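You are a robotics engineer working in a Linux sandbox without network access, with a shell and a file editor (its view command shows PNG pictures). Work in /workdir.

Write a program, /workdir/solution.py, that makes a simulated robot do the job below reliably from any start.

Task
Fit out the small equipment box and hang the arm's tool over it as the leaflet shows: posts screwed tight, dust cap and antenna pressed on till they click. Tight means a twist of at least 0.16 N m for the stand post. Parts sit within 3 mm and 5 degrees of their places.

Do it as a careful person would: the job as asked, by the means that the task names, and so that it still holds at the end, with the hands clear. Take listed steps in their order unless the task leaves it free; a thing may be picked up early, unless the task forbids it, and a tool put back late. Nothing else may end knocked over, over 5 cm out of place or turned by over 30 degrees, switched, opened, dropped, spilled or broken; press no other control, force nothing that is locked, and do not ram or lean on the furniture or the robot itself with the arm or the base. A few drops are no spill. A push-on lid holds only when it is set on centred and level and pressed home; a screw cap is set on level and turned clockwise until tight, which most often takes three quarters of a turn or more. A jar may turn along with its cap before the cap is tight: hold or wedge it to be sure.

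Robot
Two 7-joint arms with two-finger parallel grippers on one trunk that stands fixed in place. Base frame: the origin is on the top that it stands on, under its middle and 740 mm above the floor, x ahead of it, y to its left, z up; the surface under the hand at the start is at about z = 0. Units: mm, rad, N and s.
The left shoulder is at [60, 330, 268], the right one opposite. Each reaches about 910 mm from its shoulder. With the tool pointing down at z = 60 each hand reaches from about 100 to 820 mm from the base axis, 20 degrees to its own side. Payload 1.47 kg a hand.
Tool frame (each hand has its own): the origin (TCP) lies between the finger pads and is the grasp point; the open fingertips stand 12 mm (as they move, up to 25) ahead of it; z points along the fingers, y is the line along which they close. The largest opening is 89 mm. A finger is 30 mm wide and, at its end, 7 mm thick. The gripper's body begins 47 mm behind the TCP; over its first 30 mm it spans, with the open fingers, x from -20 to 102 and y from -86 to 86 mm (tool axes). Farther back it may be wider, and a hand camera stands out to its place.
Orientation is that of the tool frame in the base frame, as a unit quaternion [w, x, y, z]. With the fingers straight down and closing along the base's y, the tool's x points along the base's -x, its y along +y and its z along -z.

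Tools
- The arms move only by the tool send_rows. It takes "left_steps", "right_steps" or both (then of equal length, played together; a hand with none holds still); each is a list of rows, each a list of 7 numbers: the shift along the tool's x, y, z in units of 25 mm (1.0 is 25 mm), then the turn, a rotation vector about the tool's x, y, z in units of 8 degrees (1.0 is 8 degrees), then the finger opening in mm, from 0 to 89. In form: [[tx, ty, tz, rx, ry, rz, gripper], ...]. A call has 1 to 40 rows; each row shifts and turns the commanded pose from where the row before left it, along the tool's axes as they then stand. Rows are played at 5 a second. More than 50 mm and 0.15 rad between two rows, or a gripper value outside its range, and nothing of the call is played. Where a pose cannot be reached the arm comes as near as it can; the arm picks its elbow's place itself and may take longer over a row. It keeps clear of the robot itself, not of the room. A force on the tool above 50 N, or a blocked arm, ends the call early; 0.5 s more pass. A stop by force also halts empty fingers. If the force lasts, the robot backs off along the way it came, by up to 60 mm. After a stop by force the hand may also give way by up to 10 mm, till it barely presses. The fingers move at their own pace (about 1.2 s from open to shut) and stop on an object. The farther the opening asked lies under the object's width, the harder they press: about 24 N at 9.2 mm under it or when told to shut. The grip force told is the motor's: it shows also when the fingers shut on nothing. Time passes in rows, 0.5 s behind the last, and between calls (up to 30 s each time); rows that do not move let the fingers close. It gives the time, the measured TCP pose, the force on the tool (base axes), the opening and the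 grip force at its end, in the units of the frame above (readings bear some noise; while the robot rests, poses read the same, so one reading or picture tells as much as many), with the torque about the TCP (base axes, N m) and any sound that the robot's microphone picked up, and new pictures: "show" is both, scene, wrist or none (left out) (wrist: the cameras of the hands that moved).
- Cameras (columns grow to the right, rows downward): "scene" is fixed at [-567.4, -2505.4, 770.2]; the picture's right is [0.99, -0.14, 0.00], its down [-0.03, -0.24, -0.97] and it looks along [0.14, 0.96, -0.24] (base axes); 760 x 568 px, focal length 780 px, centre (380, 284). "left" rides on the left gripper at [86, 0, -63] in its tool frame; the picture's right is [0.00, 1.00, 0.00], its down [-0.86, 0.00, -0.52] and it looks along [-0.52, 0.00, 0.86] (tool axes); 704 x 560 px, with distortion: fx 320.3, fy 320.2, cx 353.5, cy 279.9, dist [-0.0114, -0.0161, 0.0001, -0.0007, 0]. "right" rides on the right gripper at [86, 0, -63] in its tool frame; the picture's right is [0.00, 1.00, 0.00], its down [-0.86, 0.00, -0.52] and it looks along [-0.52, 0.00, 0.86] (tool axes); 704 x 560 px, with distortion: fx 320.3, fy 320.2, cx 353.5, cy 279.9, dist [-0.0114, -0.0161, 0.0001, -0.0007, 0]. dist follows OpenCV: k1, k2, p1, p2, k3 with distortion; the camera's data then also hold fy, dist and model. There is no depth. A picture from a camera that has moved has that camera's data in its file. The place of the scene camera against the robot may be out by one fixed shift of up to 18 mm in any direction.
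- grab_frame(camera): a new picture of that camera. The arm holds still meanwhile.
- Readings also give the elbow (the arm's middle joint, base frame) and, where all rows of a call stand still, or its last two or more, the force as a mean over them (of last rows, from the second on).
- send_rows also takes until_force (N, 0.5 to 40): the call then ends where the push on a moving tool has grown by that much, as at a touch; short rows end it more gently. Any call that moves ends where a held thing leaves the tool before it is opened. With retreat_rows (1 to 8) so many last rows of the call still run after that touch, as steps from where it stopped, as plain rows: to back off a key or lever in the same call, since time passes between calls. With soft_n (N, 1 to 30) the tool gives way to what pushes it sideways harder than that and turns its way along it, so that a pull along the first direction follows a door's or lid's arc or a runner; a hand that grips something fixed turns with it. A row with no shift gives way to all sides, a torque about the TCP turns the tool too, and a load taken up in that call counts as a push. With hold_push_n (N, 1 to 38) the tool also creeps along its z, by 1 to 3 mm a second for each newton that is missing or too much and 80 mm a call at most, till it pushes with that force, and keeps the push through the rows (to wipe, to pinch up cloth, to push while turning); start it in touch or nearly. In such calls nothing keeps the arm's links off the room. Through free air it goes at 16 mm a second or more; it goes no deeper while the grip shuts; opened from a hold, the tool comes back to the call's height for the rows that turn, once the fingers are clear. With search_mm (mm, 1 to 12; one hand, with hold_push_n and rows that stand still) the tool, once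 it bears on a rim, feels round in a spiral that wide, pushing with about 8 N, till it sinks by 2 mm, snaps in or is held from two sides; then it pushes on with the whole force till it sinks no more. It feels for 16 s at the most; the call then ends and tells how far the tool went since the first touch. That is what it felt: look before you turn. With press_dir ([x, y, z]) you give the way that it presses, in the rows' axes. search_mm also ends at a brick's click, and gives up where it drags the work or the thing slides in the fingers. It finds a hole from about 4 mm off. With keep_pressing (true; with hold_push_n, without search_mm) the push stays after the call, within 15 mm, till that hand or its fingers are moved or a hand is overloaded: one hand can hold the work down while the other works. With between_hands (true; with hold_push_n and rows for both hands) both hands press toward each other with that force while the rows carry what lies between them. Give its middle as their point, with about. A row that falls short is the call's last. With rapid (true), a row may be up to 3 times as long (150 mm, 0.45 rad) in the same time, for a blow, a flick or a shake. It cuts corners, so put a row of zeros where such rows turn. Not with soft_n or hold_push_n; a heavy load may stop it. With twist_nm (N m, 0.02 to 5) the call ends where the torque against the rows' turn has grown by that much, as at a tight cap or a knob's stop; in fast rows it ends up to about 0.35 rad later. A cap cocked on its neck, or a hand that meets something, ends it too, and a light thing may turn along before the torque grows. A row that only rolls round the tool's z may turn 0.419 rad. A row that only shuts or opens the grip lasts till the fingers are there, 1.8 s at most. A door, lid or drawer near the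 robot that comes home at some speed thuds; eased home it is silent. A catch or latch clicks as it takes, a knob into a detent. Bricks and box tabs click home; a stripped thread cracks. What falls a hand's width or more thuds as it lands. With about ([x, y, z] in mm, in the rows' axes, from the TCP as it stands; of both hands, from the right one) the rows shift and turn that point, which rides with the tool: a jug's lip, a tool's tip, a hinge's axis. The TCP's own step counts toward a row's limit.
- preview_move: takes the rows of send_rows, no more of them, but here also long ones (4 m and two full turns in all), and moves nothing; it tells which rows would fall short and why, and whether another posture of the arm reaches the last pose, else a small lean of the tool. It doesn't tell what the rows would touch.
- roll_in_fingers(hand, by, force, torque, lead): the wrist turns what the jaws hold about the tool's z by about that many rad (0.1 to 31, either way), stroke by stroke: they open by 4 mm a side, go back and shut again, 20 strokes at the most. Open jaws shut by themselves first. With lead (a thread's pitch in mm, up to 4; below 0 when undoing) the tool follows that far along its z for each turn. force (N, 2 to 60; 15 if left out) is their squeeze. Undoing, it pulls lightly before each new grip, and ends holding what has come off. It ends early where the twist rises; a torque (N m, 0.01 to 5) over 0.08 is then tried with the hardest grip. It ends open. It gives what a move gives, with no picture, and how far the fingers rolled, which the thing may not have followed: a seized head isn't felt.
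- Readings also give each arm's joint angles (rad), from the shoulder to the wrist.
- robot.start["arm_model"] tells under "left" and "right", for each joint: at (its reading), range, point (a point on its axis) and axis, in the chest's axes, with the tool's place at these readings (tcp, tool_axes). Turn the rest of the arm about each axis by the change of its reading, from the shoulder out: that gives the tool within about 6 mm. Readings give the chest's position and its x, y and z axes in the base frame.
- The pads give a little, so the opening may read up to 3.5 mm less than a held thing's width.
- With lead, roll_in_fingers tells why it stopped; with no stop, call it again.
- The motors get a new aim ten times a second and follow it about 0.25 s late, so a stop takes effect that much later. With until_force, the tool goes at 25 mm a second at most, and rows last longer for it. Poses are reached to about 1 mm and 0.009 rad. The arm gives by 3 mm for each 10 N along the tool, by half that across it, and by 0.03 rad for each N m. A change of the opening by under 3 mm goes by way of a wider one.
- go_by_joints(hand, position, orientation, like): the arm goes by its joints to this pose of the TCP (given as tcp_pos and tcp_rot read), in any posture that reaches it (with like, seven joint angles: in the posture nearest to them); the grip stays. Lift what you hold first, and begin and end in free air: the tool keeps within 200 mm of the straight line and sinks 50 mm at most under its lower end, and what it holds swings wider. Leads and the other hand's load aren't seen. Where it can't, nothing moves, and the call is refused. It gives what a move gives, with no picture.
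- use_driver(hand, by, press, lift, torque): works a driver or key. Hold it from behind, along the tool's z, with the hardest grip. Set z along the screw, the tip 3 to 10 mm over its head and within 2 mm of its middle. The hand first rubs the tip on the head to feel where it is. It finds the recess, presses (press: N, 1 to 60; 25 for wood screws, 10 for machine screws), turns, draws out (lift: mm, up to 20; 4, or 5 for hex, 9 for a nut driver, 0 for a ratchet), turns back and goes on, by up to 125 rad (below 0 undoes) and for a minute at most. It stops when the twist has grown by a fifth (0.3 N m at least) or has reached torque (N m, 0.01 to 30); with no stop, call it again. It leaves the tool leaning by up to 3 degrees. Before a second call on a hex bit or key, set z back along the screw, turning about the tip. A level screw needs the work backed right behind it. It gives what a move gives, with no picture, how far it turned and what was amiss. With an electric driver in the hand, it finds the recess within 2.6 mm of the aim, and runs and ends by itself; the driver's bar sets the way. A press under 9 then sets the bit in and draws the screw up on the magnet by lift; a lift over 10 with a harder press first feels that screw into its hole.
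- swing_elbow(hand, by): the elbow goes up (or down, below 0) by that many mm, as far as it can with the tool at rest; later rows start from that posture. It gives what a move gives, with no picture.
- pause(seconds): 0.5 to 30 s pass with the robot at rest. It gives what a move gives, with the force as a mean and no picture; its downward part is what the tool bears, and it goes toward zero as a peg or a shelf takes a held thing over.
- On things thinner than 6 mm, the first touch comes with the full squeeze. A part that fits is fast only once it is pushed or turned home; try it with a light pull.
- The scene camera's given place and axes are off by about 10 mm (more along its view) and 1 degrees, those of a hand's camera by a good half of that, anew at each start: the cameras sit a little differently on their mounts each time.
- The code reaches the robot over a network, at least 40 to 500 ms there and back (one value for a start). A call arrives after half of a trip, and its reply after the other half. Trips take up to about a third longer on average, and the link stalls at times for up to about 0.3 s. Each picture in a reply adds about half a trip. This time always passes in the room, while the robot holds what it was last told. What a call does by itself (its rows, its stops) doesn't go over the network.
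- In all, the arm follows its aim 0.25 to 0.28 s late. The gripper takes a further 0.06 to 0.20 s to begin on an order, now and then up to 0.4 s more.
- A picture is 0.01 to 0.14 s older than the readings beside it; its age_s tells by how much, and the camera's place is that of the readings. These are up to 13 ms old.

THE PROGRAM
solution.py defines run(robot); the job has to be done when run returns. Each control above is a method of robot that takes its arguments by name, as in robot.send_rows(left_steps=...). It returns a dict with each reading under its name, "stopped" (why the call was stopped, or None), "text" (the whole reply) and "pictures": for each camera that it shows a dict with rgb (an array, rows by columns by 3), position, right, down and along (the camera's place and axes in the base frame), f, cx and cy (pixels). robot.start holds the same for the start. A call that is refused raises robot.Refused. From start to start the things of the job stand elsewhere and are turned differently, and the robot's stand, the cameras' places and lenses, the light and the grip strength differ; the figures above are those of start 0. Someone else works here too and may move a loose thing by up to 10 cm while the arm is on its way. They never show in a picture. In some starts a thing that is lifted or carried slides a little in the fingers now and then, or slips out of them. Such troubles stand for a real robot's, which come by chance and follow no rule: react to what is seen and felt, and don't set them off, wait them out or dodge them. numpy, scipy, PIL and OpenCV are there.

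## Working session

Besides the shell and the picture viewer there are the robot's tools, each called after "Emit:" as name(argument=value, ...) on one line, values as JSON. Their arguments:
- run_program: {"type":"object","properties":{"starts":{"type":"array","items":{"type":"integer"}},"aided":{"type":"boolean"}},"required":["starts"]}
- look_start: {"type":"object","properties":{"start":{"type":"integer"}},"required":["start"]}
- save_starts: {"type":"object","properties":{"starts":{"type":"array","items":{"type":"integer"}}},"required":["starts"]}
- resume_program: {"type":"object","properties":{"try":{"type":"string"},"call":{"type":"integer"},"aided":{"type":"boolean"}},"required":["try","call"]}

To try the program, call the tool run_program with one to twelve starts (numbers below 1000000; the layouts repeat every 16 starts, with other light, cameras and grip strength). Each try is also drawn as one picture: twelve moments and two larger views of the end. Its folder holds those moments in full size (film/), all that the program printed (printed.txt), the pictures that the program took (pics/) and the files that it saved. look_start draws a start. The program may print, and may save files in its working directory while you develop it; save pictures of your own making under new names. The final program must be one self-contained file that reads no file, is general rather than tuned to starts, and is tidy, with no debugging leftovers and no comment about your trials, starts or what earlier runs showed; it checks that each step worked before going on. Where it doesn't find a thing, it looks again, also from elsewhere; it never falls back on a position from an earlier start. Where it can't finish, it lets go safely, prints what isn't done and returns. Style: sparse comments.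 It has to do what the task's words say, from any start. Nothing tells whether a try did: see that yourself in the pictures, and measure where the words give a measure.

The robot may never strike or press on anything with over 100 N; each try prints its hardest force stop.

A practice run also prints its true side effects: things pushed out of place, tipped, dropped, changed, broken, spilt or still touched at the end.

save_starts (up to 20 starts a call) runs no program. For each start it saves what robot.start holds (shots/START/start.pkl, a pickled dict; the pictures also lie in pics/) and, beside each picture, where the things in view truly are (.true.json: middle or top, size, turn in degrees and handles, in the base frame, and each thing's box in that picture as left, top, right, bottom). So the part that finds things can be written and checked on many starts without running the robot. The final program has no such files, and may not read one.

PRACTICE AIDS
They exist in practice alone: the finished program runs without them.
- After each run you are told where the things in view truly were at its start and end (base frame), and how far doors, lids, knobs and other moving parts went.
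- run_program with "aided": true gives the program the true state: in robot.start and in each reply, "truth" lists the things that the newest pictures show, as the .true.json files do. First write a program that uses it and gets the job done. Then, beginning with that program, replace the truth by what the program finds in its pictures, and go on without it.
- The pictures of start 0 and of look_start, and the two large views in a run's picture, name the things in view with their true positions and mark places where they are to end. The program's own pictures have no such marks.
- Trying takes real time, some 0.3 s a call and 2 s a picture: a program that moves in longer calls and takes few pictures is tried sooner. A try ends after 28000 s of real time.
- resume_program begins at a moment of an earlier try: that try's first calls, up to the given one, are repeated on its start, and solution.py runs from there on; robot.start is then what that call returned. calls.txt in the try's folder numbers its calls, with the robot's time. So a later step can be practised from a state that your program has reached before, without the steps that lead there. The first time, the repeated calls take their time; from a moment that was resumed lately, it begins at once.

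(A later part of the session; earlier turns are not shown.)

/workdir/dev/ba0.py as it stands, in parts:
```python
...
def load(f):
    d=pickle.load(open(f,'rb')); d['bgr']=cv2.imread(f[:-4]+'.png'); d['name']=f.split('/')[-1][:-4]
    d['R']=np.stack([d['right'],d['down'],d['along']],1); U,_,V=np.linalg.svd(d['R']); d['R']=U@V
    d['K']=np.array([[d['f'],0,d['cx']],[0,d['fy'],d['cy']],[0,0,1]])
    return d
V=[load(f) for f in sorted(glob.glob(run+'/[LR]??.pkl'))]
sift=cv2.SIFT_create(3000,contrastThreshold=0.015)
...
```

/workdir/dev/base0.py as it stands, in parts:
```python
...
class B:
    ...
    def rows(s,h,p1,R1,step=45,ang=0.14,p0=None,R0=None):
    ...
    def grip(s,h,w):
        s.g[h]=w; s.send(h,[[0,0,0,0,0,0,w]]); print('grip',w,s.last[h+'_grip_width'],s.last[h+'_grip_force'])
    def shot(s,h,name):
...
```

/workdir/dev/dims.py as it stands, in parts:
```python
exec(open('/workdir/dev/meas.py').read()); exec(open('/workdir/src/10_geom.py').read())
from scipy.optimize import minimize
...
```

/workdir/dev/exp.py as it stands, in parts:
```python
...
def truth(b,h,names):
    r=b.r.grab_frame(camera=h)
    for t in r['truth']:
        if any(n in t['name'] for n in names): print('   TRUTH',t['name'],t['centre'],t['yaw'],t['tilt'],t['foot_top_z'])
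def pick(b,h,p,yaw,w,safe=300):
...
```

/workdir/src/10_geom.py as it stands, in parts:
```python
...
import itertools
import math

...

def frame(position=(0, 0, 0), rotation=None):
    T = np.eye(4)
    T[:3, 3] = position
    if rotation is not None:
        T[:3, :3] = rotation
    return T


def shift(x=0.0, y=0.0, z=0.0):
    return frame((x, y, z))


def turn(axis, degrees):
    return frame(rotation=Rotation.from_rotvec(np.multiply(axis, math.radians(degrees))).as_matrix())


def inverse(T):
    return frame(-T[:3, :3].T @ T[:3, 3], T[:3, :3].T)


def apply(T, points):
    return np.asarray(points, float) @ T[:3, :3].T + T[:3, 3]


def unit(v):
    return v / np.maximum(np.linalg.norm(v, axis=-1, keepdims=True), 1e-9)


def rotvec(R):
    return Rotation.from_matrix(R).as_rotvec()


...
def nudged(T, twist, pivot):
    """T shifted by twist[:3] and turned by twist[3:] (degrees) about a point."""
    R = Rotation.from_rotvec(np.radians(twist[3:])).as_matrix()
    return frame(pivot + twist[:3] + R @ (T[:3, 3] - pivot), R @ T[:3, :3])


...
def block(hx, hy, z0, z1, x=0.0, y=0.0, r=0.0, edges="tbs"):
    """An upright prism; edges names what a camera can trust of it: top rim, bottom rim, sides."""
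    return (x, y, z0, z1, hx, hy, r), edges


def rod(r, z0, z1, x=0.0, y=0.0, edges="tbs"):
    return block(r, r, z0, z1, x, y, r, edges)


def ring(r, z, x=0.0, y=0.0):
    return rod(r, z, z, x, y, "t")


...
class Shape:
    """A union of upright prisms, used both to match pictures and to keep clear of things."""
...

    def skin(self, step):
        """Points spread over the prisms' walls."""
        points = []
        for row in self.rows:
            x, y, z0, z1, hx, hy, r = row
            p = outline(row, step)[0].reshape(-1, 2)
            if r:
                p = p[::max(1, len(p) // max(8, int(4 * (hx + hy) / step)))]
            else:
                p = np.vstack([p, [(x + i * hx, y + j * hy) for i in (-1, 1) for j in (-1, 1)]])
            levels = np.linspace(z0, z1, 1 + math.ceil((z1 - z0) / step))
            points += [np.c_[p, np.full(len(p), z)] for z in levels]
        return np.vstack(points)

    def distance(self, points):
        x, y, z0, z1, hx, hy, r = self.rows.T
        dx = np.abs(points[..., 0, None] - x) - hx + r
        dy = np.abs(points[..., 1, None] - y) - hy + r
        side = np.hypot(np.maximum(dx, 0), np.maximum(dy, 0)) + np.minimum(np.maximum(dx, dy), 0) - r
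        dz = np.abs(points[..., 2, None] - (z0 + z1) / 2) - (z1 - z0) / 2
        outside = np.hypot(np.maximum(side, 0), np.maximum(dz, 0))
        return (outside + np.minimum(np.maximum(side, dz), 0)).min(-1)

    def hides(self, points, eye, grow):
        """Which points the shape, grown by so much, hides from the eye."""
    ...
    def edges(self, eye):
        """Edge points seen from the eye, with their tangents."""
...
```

View /workdir/pics/m.png

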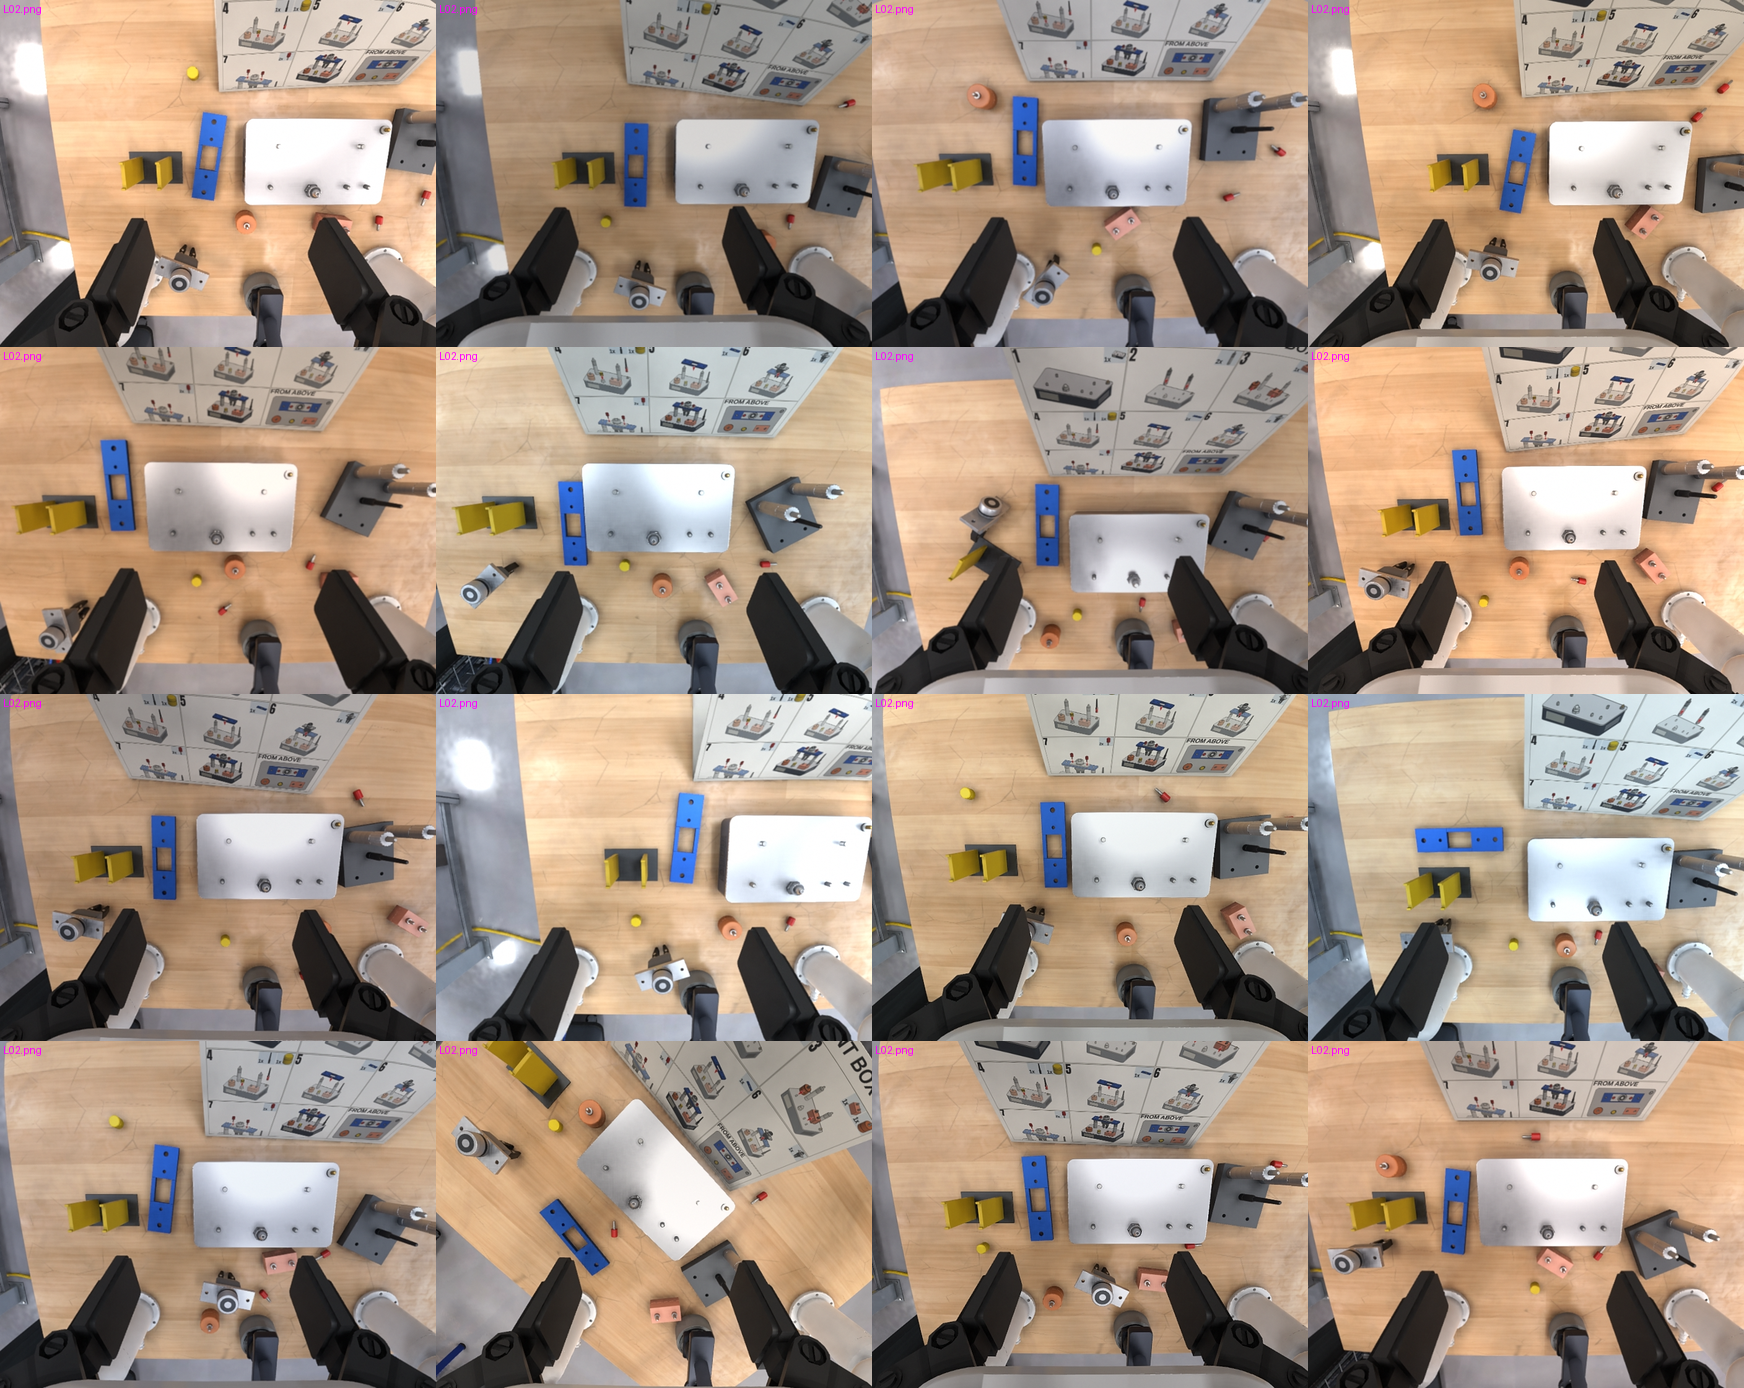

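```bash
cd /workdir && python - <<'EOF'
s=open('src/10_geom.py').read()
a=s.index('    def skin(self, step):'); b=s.index('    def distance(self, points):')
s=s[:a]+'''    def skin(self, step):
        """Points spread over the prisms' faces."""
        points = []
        for x, y, z0, z1, hx, hy, r in self.rows:
            half = np.array([hx, hy, (z1 - z0) / 2])
            axes = [np.linspace(-1, 1, 1 + math.ceil(2 * h / step)) for h in half]
            grid = np.stack(np.meshgrid(*axes), -1).reshape(-1, 3)
            p = grid[np.abs(grid).max(1) == 1] * half
            core = np.clip(p[:, :2], r - half[:2], half[:2] - r)
            out = p[:, :2] - core
            p[:, :2] = core + unit(out) * np.minimum(r, np.linalg.norm(out, axis=1, keepdims=True))
            points.append(p + (x, y, (z0 + z1) / 2))
        return np.vstack(points)

'''+s[b:]
open('src/10_geom.py','w').write(s)
EOF
cat > src/20_models.py <<'EOF'


# ---------------------------------------------------------------- the things

LID = 70.0
POST_STUDS = ((-85, 36), (85, 36))
NEST_STUDS = ((-98, -50), (66, -50), (110, -50))
CONNECTOR, JACK = (-10, -60), (132.5, 70)
PEGS = ((-40, 50), (40, 50), (0, 0))

BOX = Shape(block(151, 91, 0, LID, r=15, edges="t"),
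            *(rod(5, LID, 82.5, *p) for p in POST_STUDS),
            *(rod(5, LID, 80, *p) for p in NEST_STUDS),
            rod(15.5, LID, 76, *CONNECTOR, edges="b"), rod(9, 76, 92, *CONNECTOR, edges="t"),
            rod(4.7, 92, 100, *CONNECTOR, edges="t"),
            rod(9.6, LID, 74, *JACK, edges="b"), rod(4, 74, 86, *JACK, edges="ts"), step=3)
PEG_BLOCK = Shape(block(60, 70, 0, 26), ring(4, 26, -30, -50), ring(4, 26, 30, -50),
                  *(rod(4, 26, 37, *p, edges="") for p in PEGS), step=4)
CRADLE = Shape(block(64, 40, 0, 6, edges="t"),
               *(block(4.5, 28, 6, 104, x, edges="ts") for x in (-35.5, 35.5)), step=5)
LEAFLET = Shape(block(210, 1, 0, 304, y=1), block(195, 14, 40, 290, y=16, edges=""), step=10)
POST = Shape(rod(13, 0, 69, edges="bs"), rod(13.3, 69, 105, edges="ts"), rod(5, 105, 123, edges="s"))
ROUND_NEST = Shape(rod(25, 0, 35), rod(7, 35, 38, edges="b"), rod(4, 38, 54, edges="s"))
OBLONG_NEST = Shape(block(38.3, 22.3, 0, 36),
                    *(rod(7, 36, 39, x, edges="b") for x in (-22, 22)),
                    *(rod(4, 39, 54, x, edges="s") for x in (-22, 22)))
ANTENNA = Shape(rod(8, 0, 38, edges="bs"), rod(5, 38, 70, edges="s"), rod(4.2, 70, 102, edges="s"))
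CAP = Shape(rod(12.4, 0, 20), step=2)
BRIDGE = Shape(block(103, 28, 0, 12), block(29, 19, 12, 12, edges="t"),
               *(ring(5.7, 12, x) for x in (-85, 85)), *(ring(4, 12, x) for x in (-45, 45)), step=3)
TOOL = Shape(block(14, 8, 0, 42, edges=""), block(27.7, 16.8, 42, 94.4, edges="s"),
             block(56, 22, 94.4, 101.7), rod(21.6, 101.7, 130, edges="ts"),
             ring(15.6, 130), ring(7.1, 130), *(ring(3.4, 101.7, x) for x in (-45, 45)))
PIN = Shape(rod(8, 0, 20), rod(3, -21, 0, edges="s"), step=1.5)
EOF
cat > src/40_vision.py <<'EOF'


# ---------------------------------------------------------------- pictures

def sample(image, uv):
    """The image at these points, given in rows."""
    return cv2.remap(image, uv.astype(np.float32), None, cv2.INTER_LINEAR)


class Camera:
    """A hand's camera; fix is what its real place differs by from the one that is told."""

    def __init__(self):
        self.fix = np.eye(4)


class View:
    """A picture, with the robot's own parts that stood in its way."""

    def __init__(self, picture, camera, robot_parts):
        self.camera, self.robot_parts = camera, robot_parts
        axes = np.column_stack([picture[k] for k in ("right", "down", "along")])
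        self.told = frame(picture["position"], Rotation.from_matrix(axes).as_matrix())
        self.focal = np.array([picture["f"], picture.get("fy", picture["f"])])
        self.centre = np.array([picture["cx"], picture["cy"]])
        self.dist = np.array(picture.get("dist", np.zeros(5)), float)
        self.rgb = np.ascontiguousarray(picture["rgb"], np.uint8)
        self.size = np.array(self.rgb.shape[1::-1])

    @property
    def pose(self):
        return self.told @ self.camera.fix

    @property
    def eye(self):
        return self.pose[:3, 3]

    def project(self, points):
        """Pixels of base-frame points, and which of them are in the picture."""
        pose = self.pose
        c = (points - pose[:3, 3]) @ pose[:3, :3]
        depth = np.maximum(c[..., 2], 1e-3)
        x, y = c[..., 0] / depth, c[..., 1] / depth
        r = np.minimum(x * x + y * y, 3.0)
        k1, k2, p1, p2, k3 = self.dist
        scale = 1 + r * (k1 + r * (k2 + r * k3))
        uv = np.stack([x * scale + 2 * p1 * x * y + p2 * (r + 2 * x * x),
                       y * scale + 2 * p2 * x * y + p1 * (r + 2 * y * y)], -1) * self.focal + self.centre
        return uv, (r < 3) & (depth > 20) & (uv > 3).all(-1) & (uv < self.size - 4).all(-1)

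    def rays(self, uv):
        """Unit rays through pixels, in the camera's own axes."""
        flat = cv2.undistortPoints(((uv - self.centre) / self.focal)[:, None], np.eye(3), self.dist)
        return unit(np.c_[flat[:, 0], np.ones(len(uv))])

    @cached_property
    def lab(self):
        lab = cv2.cvtColor(self.rgb.astype(np.float32) / 255, cv2.COLOR_RGB2LAB)
        return cv2.GaussianBlur(lab * np.float32([2.55, 2.5, 2.5]), (0, 0), 0.7)

    @cached_property
    def grain(self):
        """Edge direction as a doubled angle, scaled from 0 (no edge) to 1; sharp and blurred."""
        gx, gy = (cv2.Sobel(self.lab, -1, i, 1 - i, scale=1 / 8) for i in (1, 0))
        doubled = np.dstack([(gx * gx - gy * gy).sum(2), 2 * (gx * gy).sum(2)])
        strength = (gx * gx + gy * gy).sum(2)
        sharp = doubled / (strength + cv2.dilate(strength, np.ones((3, 3))) + 40)[..., None] * 2
        return sharp, cv2.GaussianBlur(sharp, (0, 0), 2)


def hidden(points, eye, blockers, grow):
    """Which points lie behind one of the placed shapes."""
    out = np.zeros(len(points), bool)
    if not len(points):
        return out
    rays = points - eye
    for shape, T in blockers:
        middle = apply(T, shape.middle) - eye
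        along = np.clip(rays @ middle / (rays * rays).sum(1), 0, 1)
        near = np.linalg.norm(middle - rays * along[:, None], axis=1) < shape.radius + grow
        if near.any():
            back = inverse(T)
            out[near] |= shape.hides(apply(back, points[near]), apply(back, eye), grow)
    return out


def calibrate(views):
    """Finds how each camera really sits, from features that the pictures share."""
    cameras = list({id(v.camera): v.camera for v in views}.values())
    sift, matcher = cv2.SIFT_create(2500, contrastThreshold=0.008), cv2.BFMatcher()
    features = []
    for view in views:
        keys, notes = sift.detectAndCompute(cv2.cvtColor(view.rgb, cv2.COLOR_RGB2GRAY), None)
        rays = view.rays(np.array([k.pt for k in keys]) - 0.25)
        free = ~hidden(apply(view.told, rays * 300), view.eye, view.robot_parts, 14)
        notes = np.sqrt(notes / notes.sum(1, keepdims=True))
        features.append((rays[free], notes[free]))
    pairs, rays = [], []
    for i, j in itertools.combinations(range(len(views)), 2):
        if np.linalg.norm(views[i].eye - views[j].eye) < 450:
            for best, second in matcher.knnMatch(features[i][1], features[j][1], k=2):
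                if best.distance < 0.8 * second.distance:
                    pairs.append((i, j))
                    rays.append((features[i][0][best.queryIdx], features[j][0][best.trainIdx]))
    pairs, rays = np.array(pairs), np.array(rays)
    told = np.array([v.told for v in views])
    owner = [cameras.index(v.camera) for v in views]

    def fixes(x):
        return np.array([nudged(np.eye(4), twist, np.zeros(3)) for twist in x.reshape(-1, 6)])

    def meet(x, use):
        poses = (told @ fixes(x)[owner])[pairs[use]]
        a, b = np.einsum("nkij,nkj->kni", poses[..., :3, :3], rays[use])
        between, normal = poses[:, 1, :3, 3] - poses[:, 0, :3, 3], np.cross(a, b)
        sine = np.maximum(np.linalg.norm(normal, axis=1), 1e-6)
        s, t = ((np.cross(between, d) * normal).sum(1) / sine ** 2 for d in (b, a))
        pixel = np.hypot(s, t) / views[0].focal[0] + 1e-6
        height = (poses[:, 0, 2, 3] + a[:, 2] * s + poses[:, 1, 2, 3] + b[:, 2] * t) / 2
        sane = (np.minimum(s, t) > 100) & (np.maximum(s, t) < 800) & (sine > 0.12)
        return (between * normal).sum(1) / sine / pixel, height * sine / pixel, sane

    def residuals(x, use, table):
        miss, height, _ = meet(x, use)
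        return np.r_[miss, height[table[use]] * TABLE_W, x / np.tile([60, 60, 60, 6, 6, 6], len(cameras))]

    x = np.zeros(6 * len(cameras))
    for limit in (16, 6, 2.5, 1.2, 1.0):
        miss, height, sane = meet(x, slice(None))
        use, table = sane & (np.abs(miss) < limit), np.abs(height) < (limit if limit < 3 else 0)
        x = least_squares(residuals, x, args=(use, table), loss="cauchy", f_scale=limit / 4).x
    for camera, fix in zip(cameras, fixes(x)):
        camera.fix = fix
    return x, use.sum(), (use & table).sum(), np.median(np.abs(miss[use]))


class Sight:
    """The edge points of a placed shape that one view shows, and how a small move shifts them."""

    def __init__(self, shape, T, view, blockers, moves, most):
        eye = view.eye
        points, tangents = shape.edges(apply(inverse(T), eye))
        points, tangents = apply(T, points), tangents @ T[:3, :3].T
        uv, shown = view.project(points)
        shown[shown] = ~(hidden(points[shown], eye, view.robot_parts, 2.5)
                         | hidden(points[shown], eye, blockers, 1.0))
        keep = np.flatnonzero(shown)
        keep = keep[np.linspace(0, len(keep) - 1, min(most, len(keep))).astype(int)]
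        self.view, self.share = view, shown.mean() if len(shown) else 0.0
        points, self.uv = points[keep], uv[keep]
        along = unit(view.project(points + 0.1 * tangents[keep])[0] - self.uv)
        self.normal = along[:, ::-1] * (1, -1)
        arms = points - apply(T, shape.middle)
        flow = moves[:, None, :3] + np.cross(np.radians(moves[:, None, 3:]), arms)
        self.flow = (view.project(points + 0.01 * flow)[0] - self.uv) / 0.01

    def support(self, steps, blurred):
        """Summed edge support after each of these steps along the moves."""
        nx, ny = self.normal.T
        grain = sample(self.view.grain[blurred], self.uv + np.tensordot(steps, self.flow, 1))
        return grain[..., 0] @ (nx * nx - ny * ny) + grain[..., 1] @ (2 * nx * ny)

    def offsets(self, reach):
        """For each point the distance to the likeliest edge across it, in pixels, and its weight."""
        s = np.arange(-reach - 0.5, reach + 0.6, 0.25)
        uv = (self.uv[:, None] + self.normal[:, None] * s[:, None]).astype(np.float32)
        profile = cv2.remap(self.view.lab, uv, None, cv2.INTER_CUBIC)
        slope, s = np.linalg.norm(profile[:, 4:] - profile[:, :-4], axis=2), s[2:-2]
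        before, here, after = slope[:, :-2], slope[:, 1:-1], slope[:, 2:]
        peaks = here * ((here >= before) & (here > after))
        i, j = np.arange(len(uv)), (peaks * np.exp(-(s[1:-1] / reach) ** 2)).argmax(1)
        bend = np.minimum(before - 2 * here + after, -1e-6)[i, j]
        offset = s[1:-1][j] + np.clip(0.125 * (before - after)[i, j] / bend, -0.25, 0.25)
        return offset, peaks[i, j] ** 2 / (peaks[i, j] ** 2 + 80)


def sights(shape, T, views, blockers, moves, most):
    found = (Sight(shape, T, view, blockers, moves, most) for view in views)
    return [s for s in found if len(s.uv) >= 6]


def match(shape, T, views, blockers):
    """How well the pictures bear a pose out (0 to 1), and how many whole views' worth they show."""
    seen = sights(shape, T, views, blockers, np.eye(6)[:1], 400)
    shown = sum(s.share for s in seen)
    total = sum(s.support(np.zeros((1, 1)), False)[0] / len(s.uv) * s.share for s in seen)
    return total / max(shown, 1e-6), shown


def seek(shape, T, views, blockers, moves, rounds=(1, 0.4)):
    """The best pose within about one of each of the moves (rows of shifts and turns)."""
    random = np.random.default_rng(0)
    for scale in rounds:
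        seen = sights(shape, T, views, blockers, moves, 90)
        if not seen:
            break
        best = np.zeros(len(moves))
        for spread, blurred in ((scale, True), (scale / 3, True), (scale / 6, False)):
            steps = best + spread * random.uniform(-1, 1, (50 * len(moves), len(moves)))
            steps[0] = best
            best = steps[sum(s.support(steps, blurred) * s.share / len(s.uv) for s in seen).argmax()]
        T = nudged(T, best @ moves, apply(T, shape.middle))
    return T


def polish(shape, T, views, blockers, moves, reaches=(3, 2, 1.5)):
    """The pose fitted to the edges, with the moves' sizes as a weak prior."""
    moved = np.zeros(len(moves))
    for reach in reaches:
        seen = sights(shape, T, views, blockers, moves, 400)
        if not seen:
            break
        slopes = np.vstack([(s.flow * s.normal).sum(2).T for s in seen])
        offset, trust = np.hstack([s.offsets(reach) for s in seen])
        step = np.zeros(len(moves))
        for width in np.geomspace(reach, reach / 4, 4):
            w = trust / (1 + ((offset - slopes @ step) / width) ** 2) ** 2 / 4
            step = np.linalg.solve(slopes.T @ (slopes * w[:, None]) + np.eye(len(moves)),
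                                   slopes.T @ (w * offset) - moved)
        T, moved = nudged(T, step @ moves, apply(T, shape.middle)), moved + step
    return T
EOF
sed -i 's/^import math$/import math\nfrom functools import cached_property, lru_cache/' src/10_geom.py
cat > src/30_robot.py <<'EOF'


# ---------------------------------------------------------------- the robot's build

DOWN = turn(Y, 180)
MOUNT = frame((86.15, 0.1, -63.65), turn(Y, -31.16)[:3, :3] @ turn(Z, 90)[:3, :3])
CAMERA_BODY = Shape(block(20, 22, -100, -52, x=92), block(32, 14, -150, -85, x=62))
POLE = [(Shape(rod(48, 0, 75), block(82, 27, 60, 92, x=-10)), np.eye(4)),
        (Shape(rod(20, 0, 900)), shift(z=90) @ turn(Y, -16))]


def fingertip(opening):
    """How far the fingertips stand ahead of the TCP; they swing on 55 mm links."""
    return math.sqrt(55 ** 2 - (opening / 2 - 9) ** 2) - 30


@lru_cache(None)
def gripper(opening):
    tip, inner = fingertip(opening), opening / 2
    solids = [block(25, 52, -80, -47, x=5, r=12), block(38, 52, -150, -80, r=25)]
    for half, y0, y1, z0, z1 in ((15, inner, inner + 7, tip - 10, tip),
                                 (15, inner, inner + 13, tip - 42, tip - 10),
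                                 (15, inner + 2, inner + 25, tip - 55, tip - 38),
                                 (13, 20, max(52, inner + 40), -95, tip - 52)):
        solids += [block(half, (y1 - y0) / 2, z0, z1, y=side * (y0 + y1) / 2) for side in (1, -1)]
    return Shape(*solids)
EOF
cat > dev/off.py <<'EOF'
import pickle,glob,sys,time,os,json
TABLE_W=1
for _f in sorted(glob.glob('/workdir/src/[1-5]*.py')): exec(compile(open(_f).read(),_f,'exec'))
np.set_printoptions(suppress=True,precision=2,linewidth=200)
def at(x,y,yaw=0,z=0): return shift(x,y,z)@turn(Z,yaw)
def loadviews(run,cal=True):
    cams={'L':Camera(),'R':Camera()}; V={}; truth=[]
    for f in sorted(glob.glob(run+'/[LR]??.pkl')):
        d=pickle.load(open(f,'rb')); n=f.split('/')[-1][:-4]; d['rgb']=cv2.imread(f[:-4]+'.png')[:,:,::-1]
        h='left' if n[0]=='L' else 'right'
        v=View(d,cams[n[0]],[]); v.name=n; v.read=d['read']; v.hand=h
        v.robot_parts=[(gripper(round(min(89,d['read'][h+'_grip_width']))),v.told@inverse(MOUNT))]+POLE
        V[n]=v
        for t in d.get('truth') or []:
            if not any(t['name']==o['name'] and np.linalg.norm(np.subtract(t['centre'],o['centre']))<3 for o in truth): truth.append(t)
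    if cal and os.path.exists(run+'/fix.npy'):
        cams['L'].fix,cams['R'].fix=np.load(run+'/fix.npy')
    return V,truth
SH={'box':BOX,'block':PEG_BLOCK,'cradle':CRADLE,'leaflet':LEAFLET,'post':POST,'round':ROUND_NEST,'oblong':OBLONG_NEST,'antenna':ANTENNA,'cap':CAP,'bridge':BRIDGE,'tool':TOOL,'pin':PIN}
def truepose(t):
    n=t['name'].split(); n=n[-2] if n[-1]=='nest' else n[-1]; x,y,z=t['centre']; T=at(x,y,t['yaw'],max(0,t['foot_top_z'][0]))
    if n=='pin': T=at(x,y,t['yaw'],8)@turn(X,90)
    if n=='leaflet': T=T@shift(y=-96.5)@turn(X,-29)
    if n=='tool' and t['tilt']>10: T=at(x,y,t['yaw'],z)@turn(X,t['tilt'])@shift(z=-65)
    return n,T
def over(items,v,size=400,blockers=(),pad=10):
    A=[Sight(sh,T,v,blockers,np.eye(6)[:1],2000).uv for sh,T in items]; a=np.vstack(A)
    if not len(a): return np.zeros((size,size,3),np.uint8)
    c=(a.min(0)+a.max(0))/2; half=(a.max(0)-a.min(0)).max()/2+pad; s=size/2/half
    M=np.array([[s,0,size/2-c[0]*s],[0,s,size/2-c[1]*s]]); im=cv2.warpAffine(v.rgb[:,:,::-1].copy(),M,(size,size),flags=cv2.INTER_CUBIC)
    for p in a*s+M[:,2]: cv2.circle(im,(int(p[0]*8),int(p[1]*8)),6,(0,255,0),-1,cv2.LINE_AA,3)
    cv2.putText(im,getattr(v,'name',''),(2,12),0,0.45,(255,0,255),1)
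    return im
def tile(ims,out='/workdir/pics/m.png',rows=1):
    n=(len(ims)+rows-1)//rows; R=[]
    for r in range(rows):
        g=ims[r*n:(r+1)*n]
        if not g: continue
        h=max(i.shape[0] for i in g); R.append(np.hstack([np.pad(i,((0,h-i.shape[0]),(0,3),(0,0))) for i in g]))
    w=max(i.shape[1] for i in R)
    cv2.imwrite(out,np.vstack([np.pad(i,((0,3),(0,w-i.shape[1]),(0,0))) for i in R]))
RUNS=sorted(glob.glob('/workdir/runs/01[01]_start*'))
EOF
cat > /tmp/a.py <<'EOF'
exec(open('/workdir/dev/off.py').read())
print(MOUNT)
FLAT=np.diag([5,5,0,0,0,2.])[[0,1,5]]
for run in RUNS[:6]:
    V,truth=loadviews(run,False); box=[truepose(t)[1] for t in truth if 'box' in t['name']][0]
    for sel in ('0','01'):
        for v in V.values(): v.camera.fix=np.eye(4)
        t=time.time(); r=calibrate([v for n,v in V.items() if n[1] in sel]); 
        print(run[-2:],sel,r[0],r[1:3],round(r[3],2),round(time.time()-t,1))
        e=[polish(BOX,box,[V[n]],[],FLAT) for n in ('L10','L11','R10','R11')]
        print('      ',*[(T-box)[:2,3] for T in e],[round(match(BOX,T,[V[n]],[])[0],2) for T,n in zip(e,('L10','L11','R10','R11'))])
EOF
python /tmp/a.py
```

```text
[[  0.    -0.86  -0.52  86.15]
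 [  1.     0.     0.     0.1 ]
 [  0.    -0.52   0.86 -63.65]
 [  0.     0.     0.     1.  ]]
16 0 [-6.82 -0.55 -0.51 -0.24  0.06  0.12 -4.59  2.43 -6.58 -0.43 -0.52  0.21] (np.int64(3212), np.int64(1900)) 0.16 7.4
       [ 0.66 -0.18] [-0.41 -0.59] [0.09 0.45] [ 0.09 -0.84] [np.float64(0.66), np.float64(0.68), np.float64(0.69), np.float64(0.68)]
16 01 [-7.12 -0.27 -0.49 -0.21  0.09  0.12 -4.75  2.03 -6.82 -0.48 -0.5   0.19] (np.int64(4436), np.int64(2094)) 0.17 7.2
       [ 0.44 -0.32] [-0.23 -0.42] [0.17 0.21] [-0.  -0.6] [np.float64(0.66), np.float64(0.69), np.float64(0.68), np.float64(0.68)]
17 0 [  3.95   5.29  -9.31   0.53  -0.02   0.36  -2.1   -0.28 -11.91  -0.19   0.36   0.08] (np.int64(3462), np.int64(1870)) 0.17 4.2
       [-0.04  0.43] [-0.83  0.28] [-0.45  0.66] [ 0.29 -0.51] [np.float64(0.67), np.float64(0.67), np.float64(0.69), np.float64(0.69)]
17 01 [  3.58   5.28  -9.36   0.53   0.01   0.36  -2.58  -0.81 -12.14  -0.25   0.41   0.07] (np.int64(5041), np.int64(2146)) 0.17 6.7
       [-0.28  0.44] [-0.61  0.3 ] [-0.19  0.34] [ 0.03 -0.15] [np.float64(0.67), np.float64(0.68), np.float64(0.68), np.float64(0.7)]
18 0 [-0.66  2.2   0.89  0.6  -0.33  0.16 -5.08  4.56 12.19 -0.42 -0.05 -0.19] (np.int64(3123), np.int64(1744)) 0.17 4.7
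       [-0.16 -0.6 ] [-1.24 -0.37] [-1.05  0.4 ] [ 0.29 -1.15] [np.float64(0.67), np.float64(0.69), np.float64(0.68), np.float64(0.64)]
18 01 [-1.39  2.47  1.04  0.64 -0.26  0.17 -5.34  4.29 12.16 -0.44 -0.04 -0.18] (np.int64(4255), np.int64(2007)) 0.19 6.5
       [-0.63 -0.77] [-0.77 -0.21] [-0.85  0.23] [ 0.07 -1.  ] [np.float64(0.67), np.float64(0.69), np.float64(0.68), np.float64(0.65)]
19 0 [  4.14  -2.3  -16.58   0.08  -0.46   0.47   2.33   1.17  13.16   0.38  -0.4    0.58] (np.int64(3115), np.int64(1819)) 0.17 4.5
       [ 1.04 -0.88] [ 0.17 -0.21] [0.03 0.79] [ 0.96 -0.36] [np.float64(0.64), np.float64(0.66), np.float64(0.61), np.float64(0.54)]
19 01 [  3.41  -2.62 -16.53   0.05  -0.4    0.49   1.93   1.04  13.33   0.37  -0.38   0.57] (np.int64(4399), np.int64(2083)) 0.19 6.9
       [ 0.56 -0.72] [ 0.64 -0.4 ] [0.4  0.82] [ 0.72 -0.35] [np.float64(0.65), np.float64(0.66), np.float64(0.64), np.float64(0.59)]
20 0 [-7.02  0.24  9.48 -0.4   0.46 -0.6   2.22 -0.89 -9.14 -0.11  0.32 -0.26] (np.int64(3182), np.int64(1878)) 0.16 4.5
       [ 0.31 -0.55] [-0.57 -0.37] [-0.63 -0.15] [ 0.05 -0.67] [np.float64(0.67), np.float64(0.68), np.float64(0.67), np.float64(0.66)]
20 01 [-7.48  0.38  9.67 -0.37  0.5  -0.59  1.83 -1.14 -9.2  -0.13  0.34 -0.26] (np.int64(4333), np.int64(2123)) 0.18 7.2
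       [ 0.03 -0.56] [-0.3  -0.28] [-0.32 -0.28] [-0.25 -0.52] [np.float64(0.67), np.float64(0.69), np.float64(0.67), np.float64(0.66)]
21 0 [-4.88 -1.65  7.15 -0.52 -0.16 -0.38  0.92  3.34 -5.45 -0.25  0.29 -0.  ] (np.int64(3595), np.int64(2161)) 0.15 5.0
       [-0.34 -0.33] [-0.96  0.29] [-0.58  0.77] [-0.02 -0.48] [np.float64(0.65), np.float64(0.69), np.float64(0.66), np.float64(0.67)]
21 01 [-5.41 -1.42  7.17 -0.49 -0.11 -0.37  0.91  2.95 -5.24 -0.27  0.27 -0.01] (np.int64(5004), np.int64(2447)) 0.18 8.3
       [-0.62 -0.45] [-0.66  0.42] [-0.54  0.63] [-0.13 -0.35] [np.float64(0.65), np.float64(0.68), np.float64(0.67), np.float64(0.67)]
```

```bash
cd /workdir && cat > /tmp/a.py <<'EOF'
exec(open('/workdir/dev/off.py').read())
sift,matcher=cv2.SIFT_create(2500,contrastThreshold=0.008),cv2.BFMatcher()
def feats(views):
    F=[]
    for view in views:
        keys,notes=sift.detectAndCompute(cv2.cvtColor(view.rgb,cv2.COLOR_RGB2GRAY),None)
        uv=np.array([k.pt for k in keys])-0.25; rays=view.rays(uv)
        free=~hidden(apply(view.told,rays*300),view.eye,view.robot_parts,14)
        F.append((uv[free],np.sqrt(notes/notes.sum(1,keepdims=True))[free]))
    P=[];U=[]
    for i,j in itertools.combinations(range(len(views)),2):
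        for b,s in matcher.knnMatch(F[i][1],F[j][1],k=2):
            if b.distance<0.8*s.distance: P.append((i,j)); U.append((F[i][0][b.queryIdx],F[j][0][b.trainIdx]))
    return np.array(P),np.array(U)
for run in RUNS[:5]:
    V,truth=loadviews(run,False); views=list(V.values()); pairs,U=feats(views); x0=calibrate(views)[0]
    told=np.array([v.told for v in views]); owner=[int(v.name[0]=='R') for v in views]; nv=len(views)
    def meet(x,use,mode):
        fx=np.array([nudged(np.eye(4),t,np.zeros(3)) for t in x[:12].reshape(-1,6)]); P=told@fx[owner]; e=x[12:]; uv=U[use]; v=views[0]
        if mode=='intr': uv=(uv-v.centre-e[:2])*(1-e[2]/320)+v.centre
        if mode=='free': P=np.array([p@nudged(np.eye(4),t,np.zeros(3)) for p,t in zip(P,e.reshape(-1,6))])
        rays=v.rays(uv.reshape(-1,2)).reshape(-1,2,3); poses=P[pairs[use]]
        a,b=np.einsum("nkij,nkj->kni",poses[...,:3,:3],rays)
        between,normal=poses[:,1,:3,3]-poses[:,0,:3,3],np.cross(a,b); sine=np.maximum(np.linalg.norm(normal,axis=1),1e-6)
        s,t=((np.cross(between,d)*normal).sum(1)/sine**2 for d in (b,a)); pixel=np.hypot(s,t)/320+1e-6
        height=(poses[:,0,2,3]+a[:,2]*s+poses[:,1,2,3]+b[:,2]*t)/2
        return (between*normal).sum(1)/sine/pixel,height*sine/pixel,(np.minimum(s,t)>100)&(np.maximum(s,t)<800)&(sine>0.12),height
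    m,h,sane,H=meet(x0,slice(None),''); use=sane&(abs(m)<1); table=abs(h)<1
    def res(x,mode,w):
        m,h,_,_=meet(x,use,mode); r=np.r_[m,h[table[use]]*w]
        return np.r_[r,(x[12:].reshape(-1,6)/(0.5,0.5,0.5,0.1,0.1,0.1)).ravel()*0.2] if mode=='free' else r
    for mode,n,w in (('',0,1),('',0,0),('intr',3,1),('free',6*nv,1)):
        r=least_squares(res,np.r_[x0,np.zeros(n)],args=(mode,w),loss='cauchy',f_scale=0.25,max_nfev=10)
        m,h,_,H=meet(r.x,use,mode)
        print(run[-2:],mode,w,r.x[:12],r.x[12:] if mode!='free' else r.x[12:].reshape(-1,6).std(0),np.median(abs(m)).round(3),'table',np.median(H[table[use]]).round(2))
EOF
python /tmp/a.py
```

```text
16  1 [-7.11 -0.28 -0.46 -0.21  0.09  0.12 -4.75  2.06 -6.75 -0.47 -0.5   0.2 ] [] 0.169 table 0.12
16  0 [-7.16 -0.01 -0.61 -0.19  0.09  0.13 -4.7   2.14 -6.94 -0.48 -0.51  0.21] [] 0.169 table 0.35
16 intr 1 [-7.44 -0.29 -0.67 -0.2   0.06  0.11 -4.85  1.99 -6.92 -0.47 -0.55  0.2 ] [-0.44 -0.04  0.19] 0.16 table 0.08
16 free 1 [-6.81  0.04 -0.   -0.18  0.07  0.11 -4.25  2.15 -6.39 -0.45 -0.56  0.21] [0.23 0.13 0.11 0.05 0.03 0.02] 0.134 table -0.0
17  1 [  3.61   5.29  -9.32   0.53   0.01   0.35  -2.57  -0.78 -12.11  -0.24   0.41   0.07] [] 0.171 table 0.23
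17  0 [  3.56   5.72  -9.85   0.55   0.02   0.35  -2.59  -0.39 -12.61  -0.22   0.41   0.08] [] 0.168 table 0.77
17 intr 1 [  3.4    5.35  -9.56   0.55  -0.02   0.35  -2.63  -0.83 -12.3   -0.23   0.36   0.07] [-0.4  -0.08  0.21] 0.167 table 0.22
17 free 1 [  3.87   5.84  -8.38   0.6   -0.     0.33  -2.28  -0.76 -11.68  -0.24   0.34   0.11] [0.28 0.46 0.17 0.05 0.06 0.03] 0.135 table 0.0
18  1 [-1.3   2.45  1.1   0.64 -0.27  0.16 -5.34  4.24 12.2  -0.45 -0.04 -0.19] [] 0.194 table 0.14
18  0 [-1.49  2.58  0.89  0.64 -0.25  0.16 -5.4   4.59 12.03 -0.41 -0.04 -0.19] [] 0.193 table 0.41
18 intr 1 [-1.72  2.03  1.47  0.7  -0.33  0.15 -5.99  3.7  12.74 -0.4  -0.08 -0.18] [-0.79 -0.67 -0.25] 0.169 table 0.18
18 free 1 [-0.96  2.08  1.14  0.62 -0.32  0.15 -5.5   3.89 12.13 -0.46 -0.01 -0.19] [0.26 0.33 0.23 0.05 0.04 0.03] 0.142 table 0.04
19  1 [  3.46  -2.63 -16.48   0.05  -0.4    0.49   1.92   1.    13.37   0.37  -0.38   0.58] [] 0.187 table 0.2
19  0 [  3.18  -2.41 -16.67   0.07  -0.37   0.49   1.95   1.43  13.16   0.41  -0.39   0.57] [] 0.187 table 0.46
19 intr 1 [  3.1   -2.97 -15.63   0.12  -0.47   0.48   1.45   0.54  14.37   0.43  -0.43   0.58] [-0.76 -0.68 -0.55] 0.173 table 0.25
19 free 1 [  4.02  -2.99 -15.8    0.04  -0.46   0.48   1.6    0.67  13.78   0.33  -0.37   0.61] [0.3  0.38 0.32 0.05 0.06 0.03] 0.139 table 0.01
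20  1 [-7.43  0.39  9.73 -0.37  0.5  -0.6   1.79 -1.16 -9.16 -0.14  0.35 -0.25] [] 0.174 table 0.1
20  0 [-7.74  0.27  9.66 -0.38  0.54 -0.59  1.74 -1.17 -9.3  -0.14  0.35 -0.26] [] 0.172 table 0.22
20 intr 1 [-7.68 -0.06 10.18 -0.33  0.46 -0.6   1.45 -1.57 -8.65 -0.09  0.32 -0.25] [-0.5  -0.6  -0.28] 0.162 table 0.14
20 free 1 [-7.37  0.02  9.72 -0.4   0.48 -0.59  1.85 -1.12 -9.12 -0.12  0.35 -0.25] [0.24 0.25 0.24 0.03 0.04 0.02] 0.138 table 0.05
```

```bash
cd /workdir && sed -i 's/self.centre = np.array(\[picture\["cx"\], picture\["cy"\]\])/self.centre = np.array([picture["cx"], picture["cy"]]) - 0.5/' src/40_vision.py && cat > /tmp/a.py <<'EOF'
exec(open('/workdir/dev/off.py').read())
FLAT=np.diag([5,5,0,0,0,2.])[[0,1,5]]
E={'0':[],'01':[]}; M=[]
for run in RUNS:
    V,truth=loadviews(run,False)
    if len(V)<18: 
        calibrate(list(V.values())); np.save(run+'/fix.npy',[V['L00'].camera.fix,np.eye(4)]); continue
    box=[truepose(t)[1] for t in truth if 'box' in t['name']][0]
    for sel in ('0','01'):
        for v in V.values(): v.camera.fix=np.eye(4)
        r=calibrate([v for n,v in V.items() if n[1] in sel]); 
        B=polish(BOX,box,[v for n,v in V.items() if n[1]=='0'],[],np.diag([5,5,5,2,2,2.]))
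        e=[]
        for n in ('L10','L11','R10','R11'):
            T=polish(BOX,box,[V[n]],[],FLAT); tcp=V[n].told@inverse(MOUNT); e.append(np.r_[(tcp[:3,:3].T@(T-box)[:3,3])[:2],(T-box)[:2,3]])
        E[sel].append(e)
    print(run[-2:],round(r[3],3),(apply(B,[0,0,70])-apply(box,[0,0,70])),np.degrees(rotvec(B[:3,:3]@box[:3,:3].T)),np.array(e)[:,2:].mean(0))
    np.save(run+'/fix.npy',[V['L00'].camera.fix,V['R00'].camera.fix])
for k,e in E.items():
    e=np.array(e); print(k,'mean',e.mean(0).ravel(),'\n   std',e.std(0).ravel())
EOF
python /tmp/a.py
```

```text
16 0.163 [ 0.19 -0.16 -0.28] [-0.15  0.01 -0.  ] [ 0.13 -0.28]
17 0.172 [ 0.07  0.04 -0.01] [-0.21  0.06  0.07] [-0.26  0.23]
18 0.174 [-0.76 -0.5   0.14] [-0.13  0.21  0.03] [-0.51 -0.47]
19 0.182 [ 0.29 -0.8  -0.08] [-0.17  0.05 -0.01] [ 0.61 -0.19]
20 0.164 [-0.3  -0.73 -0.18] [0.05 0.15 0.04] [-0.19 -0.43]
21 0.165 [-0.6   0.29 -0.04] [0.08 0.16 0.03] [-0.49  0.05]
22 0.165 [-0.08  0.05 -0.47] [-0.05  0.71  0.  ] [-0.08 -0.12]
23 0.184 [-0.04  0.03 -0.13] [-0.06 -0.04  0.02] [-0.26 -0.1 ]
24 0.17 [-0.14 -0.07 -0.16] [-0.15  0.2  -0.01] [0.05 0.18]
26 0.17 [-0.29 -0.2  -0.24] [-0.04  0.12  0.01] [-0.32 -0.04]
27 0.161 [ 0.2  -0.14  0.08] [-0.13  0.16  0.01] [0.09 0.03]
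28 0.157 [ 0.13 -0.33 -0.04] [-0.1   0.09  0.01] [-0.13 -0.31]
29 0.178 [ 0.76 -0.76  0.13] [-0.02 -0.11  0.03] [ 0.42 -0.32]
30 0.153 [-0.11 -0.14 -0.01] [-0.01  0.04 -0.01] [ 0.01 -0.17]
31 0.218 [-1.03  0.84  0.15] [0.03 0.38 0.03] [-0.5  0.6]
0 mean [-0.14  0.01 -0.01 -0.18  0.14  0.18 -0.2  -0.17 -0.27  0.19 -0.18  0.25 -0.3   0.02  0.02 -0.33] 
   std [0.31 0.45 0.43 0.33 0.39 0.42 0.39 0.41 0.29 0.36 0.37 0.29 0.33 0.35 0.35 0.3 ]
01 mean [-0.15 -0.04 -0.06 -0.19  0.08  0.13 -0.15 -0.1  -0.19  0.12 -0.13  0.16 -0.21 -0.05 -0.04 -0.22] 
   std [0.36 0.43 0.4  0.38 0.4  0.4  0.37 0.42 0.31 0.36 0.35 0.33 0.28 0.3  0.31 0.26]
```

```bash
cd /workdir && cat > /tmp/a.py <<'EOF'
exec(open('/workdir/dev/off.py').read())
import collections
C=collections.defaultdict(list); rng=np.random.default_rng(0)
for run in RUNS:
    V,truth=loadviews(run); things=[truepose(t) for t in truth]; W=[(SH[n],T) for n,T in things]
    ws=[]
    for name,v in V.items():
        if name[1]!='0': continue
        g=np.c_[rng.uniform(0,600,3000),rng.uniform(-500,500,3000),np.zeros(3000)]
        uv,ok=v.project(g); ok[ok]=~hidden(g[ok],v.eye,v.robot_parts,8)
        L=np.log(cv2.GaussianBlur(v.rgb,(0,0),0.8).astype(np.float32)+8); F=np.dstack([L[...,0]-L[...,1],L[...,2]-L[...,1],L[...,1]])
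        f=sample(F,uv[ok][None])[0]; k=(f[:,0]-f[:,1]>0.25); w=np.median(f[k],0); ws.append(w)
        g=g[ok]; free=~hidden(g,v.eye,W+[(Shape(rod(70,0,400)),shift(60,s*330)) for s in (1,-1)],6); C['wood'].append(f[free][:300]-w)
        for n,T in things:
            p=SH[n].skin(3 if SH[n].radius<80 else 12); p=apply(T,p)
            if n=='pin': p=p[apply(inverse(T),p)[:,2]>2]
            uv,ok=v.project(p); ok[ok]=~hidden(p[ok],v.eye,v.robot_parts,8)&~hidden(p[ok],v.eye,W,-0.3)
            # keep those well inside the silhouette
            q=p+unit(p-v.eye)*60; ok[ok]=hidden(q[ok],v.eye,[(SH[n],T)],-3.0 if n!='leaflet' else -0.5)
            if ok.sum(): C[n].append((sample(F,uv[ok][None])[0]-w)[::max(1,ok.sum()//60)])
    print(run[-2:],np.mean(ws[:7],0),np.std(ws[:7],0),np.mean(ws[7:] or ws,0))
im=np.full((900,900,3),255,np.uint8); im2=im.copy()
cols={'wood':(120,170,210),'round':(0,120,255),'oblong':(200,150,255),'pin':(0,0,200),'cap':(0,220,220),'bridge':(255,0,0),'cradle':(0,140,0),'box':(150,150,150),'block':(0,0,0),'tool':(255,0,255),'leaflet':(255,255,0),'post':(0,255,0),'antenna':(90,0,90)}
for n in cols:
    f=np.vstack(C[n]); print(n,len(f),*[np.percentile(f[:,i],[2,10,50,90,98]) for i in range(3)])
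    f=f[rng.permutation(len(f))[:6000 if n=='wood' else 1200]]
    for p in f: cv2.circle(im,(int(350+p[0]*400),int(400-p[1]*300)),1,cols[n],-1); cv2.circle(im2,(int(350+(p[0]-p[1])*200),int(250-p[2]*250)),1,cols[n],-1)
for x in np.arange(-0.8,1.4,0.2): cv2.putText(im,f'{x:.1f}',(int(350+x*400)-10,12),0,0.4,(0,0,0),1)
for y in np.arange(-1.6,1.4,0.2): cv2.putText(im,f'{y:.1f}',(0,int(400-y*300)+4),0,0.4,(0,0,0),1)
tile([im,im2])
EOF
python /tmp/a.py
```

```text
16 [ 0.24 -0.26  5.2 ] [0.01 0.01 0.05] [ 0.11 -0.21  5.1 ]
17 [ 0.18 -0.22  4.93] [0.   0.01 0.03] [ 0.18 -0.2   4.95]
18 [ 0.18 -0.19  5.07] [0.   0.01 0.05] [ 0.16 -0.17  5.11]
19 [ 0.24 -0.29  5.11] [0.   0.01 0.04] [ 0.24 -0.28  4.95]
20 [ 0.25 -0.28  5.03] [0.01 0.01 0.05] [ 0.19 -0.26  5.06]
21 [ 0.13 -0.19  5.2 ] [0.   0.   0.03] [ 0.17 -0.21  5.14]
22 [ 0.21 -0.22  5.06] [0.01 0.01 0.04] [ 0.23 -0.24  5.03]
23 [ 0.26 -0.29  5.2 ] [0.01 0.01 0.05] [ 0.21 -0.27  4.88]
24 [ 0.21 -0.22  5.02] [0.   0.01 0.06] [ 0.23 -0.24  4.97]
25 [ 0.16 -0.2   5.24] [0.   0.   0.06] [ 0.16 -0.2   5.24]
26 [ 0.17 -0.24  5.11] [0.   0.01 0.04] [ 0.19 -0.25  5.12]
27 [ 0.11 -0.18  5.22] [0.   0.   0.04] [ 0.17 -0.2   5.1 ]
28 [ 0.17 -0.19  5.05] [0.   0.   0.04] [ 0.18 -0.21  5.13]
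29 [ 0.22 -0.26  5.1 ] [0.   0.01 0.05] [ 0.18 -0.24  5.15]
30 [ 0.2  -0.24  5.08] [0.01 0.01 0.04] [ 0.21 -0.26  5.1 ]
31 [ 0.23 -0.25  5.12] [0.   0.01 0.05] [ 0.21 -0.22  5.  ]
wood 65100 [-0.11 -0.03 -0.    0.02  0.04] [-0.06 -0.04  0.    0.05  0.16] [-0.35 -0.15  0.02  0.14  0.22]
round 10294 [-0.11 -0.    0.27  0.37  0.4 ] [-0.29 -0.26 -0.13  0.12  0.19] [-1.04 -0.86 -0.44 -0.14  0.01]
oblong 9570 [-0.1  -0.01  0.15  0.27  0.3 ] [-0.02 -0.    0.1   0.17  0.2 ] [-0.93 -0.71 -0.24  0.04  0.14]
pin 6921 [0.51 0.67 0.87 1.03 1.1 ] [-0.02  0.08  0.19  0.22  0.24] [-1.6  -1.4  -1.02 -0.71 -0.54]
cap 10271 [-0.1  -0.09 -0.04  0.04  0.07] [-1.38 -1.26 -1.01 -0.77 -0.65] [-0.66 -0.51 -0.    0.24  0.29]
bridge 10354 [-0.89 -0.87 -0.79 -0.03  0.01] [-0.01  0.05  0.86  0.9   0.91] [-1.19 -0.8  -0.45 -0.21 -0.02]
cradle 6471 [-0.04 -0.01  0.03  0.06  0.07] [-1.4  -1.32 -1.09 -0.72 -0.58] [-0.71 -0.54 -0.32 -0.16  0.06]
box 12825 [-0.24 -0.22 -0.2  -0.13 -0.05] [0.15 0.2  0.26 0.29 0.35] [-1.31 -0.98  0.18  0.46  0.54]
block 12454 [-0.24 -0.23 -0.22 -0.16 -0.11] [0.19 0.24 0.28 0.3  0.31] [-1.24 -0.96 -0.53 -0.37 -0.31]
tool 8052 [-0.23 -0.21 -0.12  0.    0.04] [-0.03  0.03  0.2   0.28  0.3 ] [-1.61 -1.04 -0.45  0.04  0.3 ]
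leaflet 10783 [-0.27 -0.19 -0.17 -0.15  0.1 ] [0.1  0.18 0.2  0.23 0.38] [-0.87 -0.46  0.02  0.17  0.23]
post 18961 [-0.22 -0.2  -0.09 -0.    0.02] [0.01 0.04 0.16 0.27 0.3 ] [-0.95 -0.78 -0.47 -0.08  0.31]
antenna 13143 [-0.23 -0.2  -0.16 -0.1  -0.04] [0.12 0.2  0.25 0.29 0.32] [-1.88 -1.73 -1.53 -1.24 -1.05]
```

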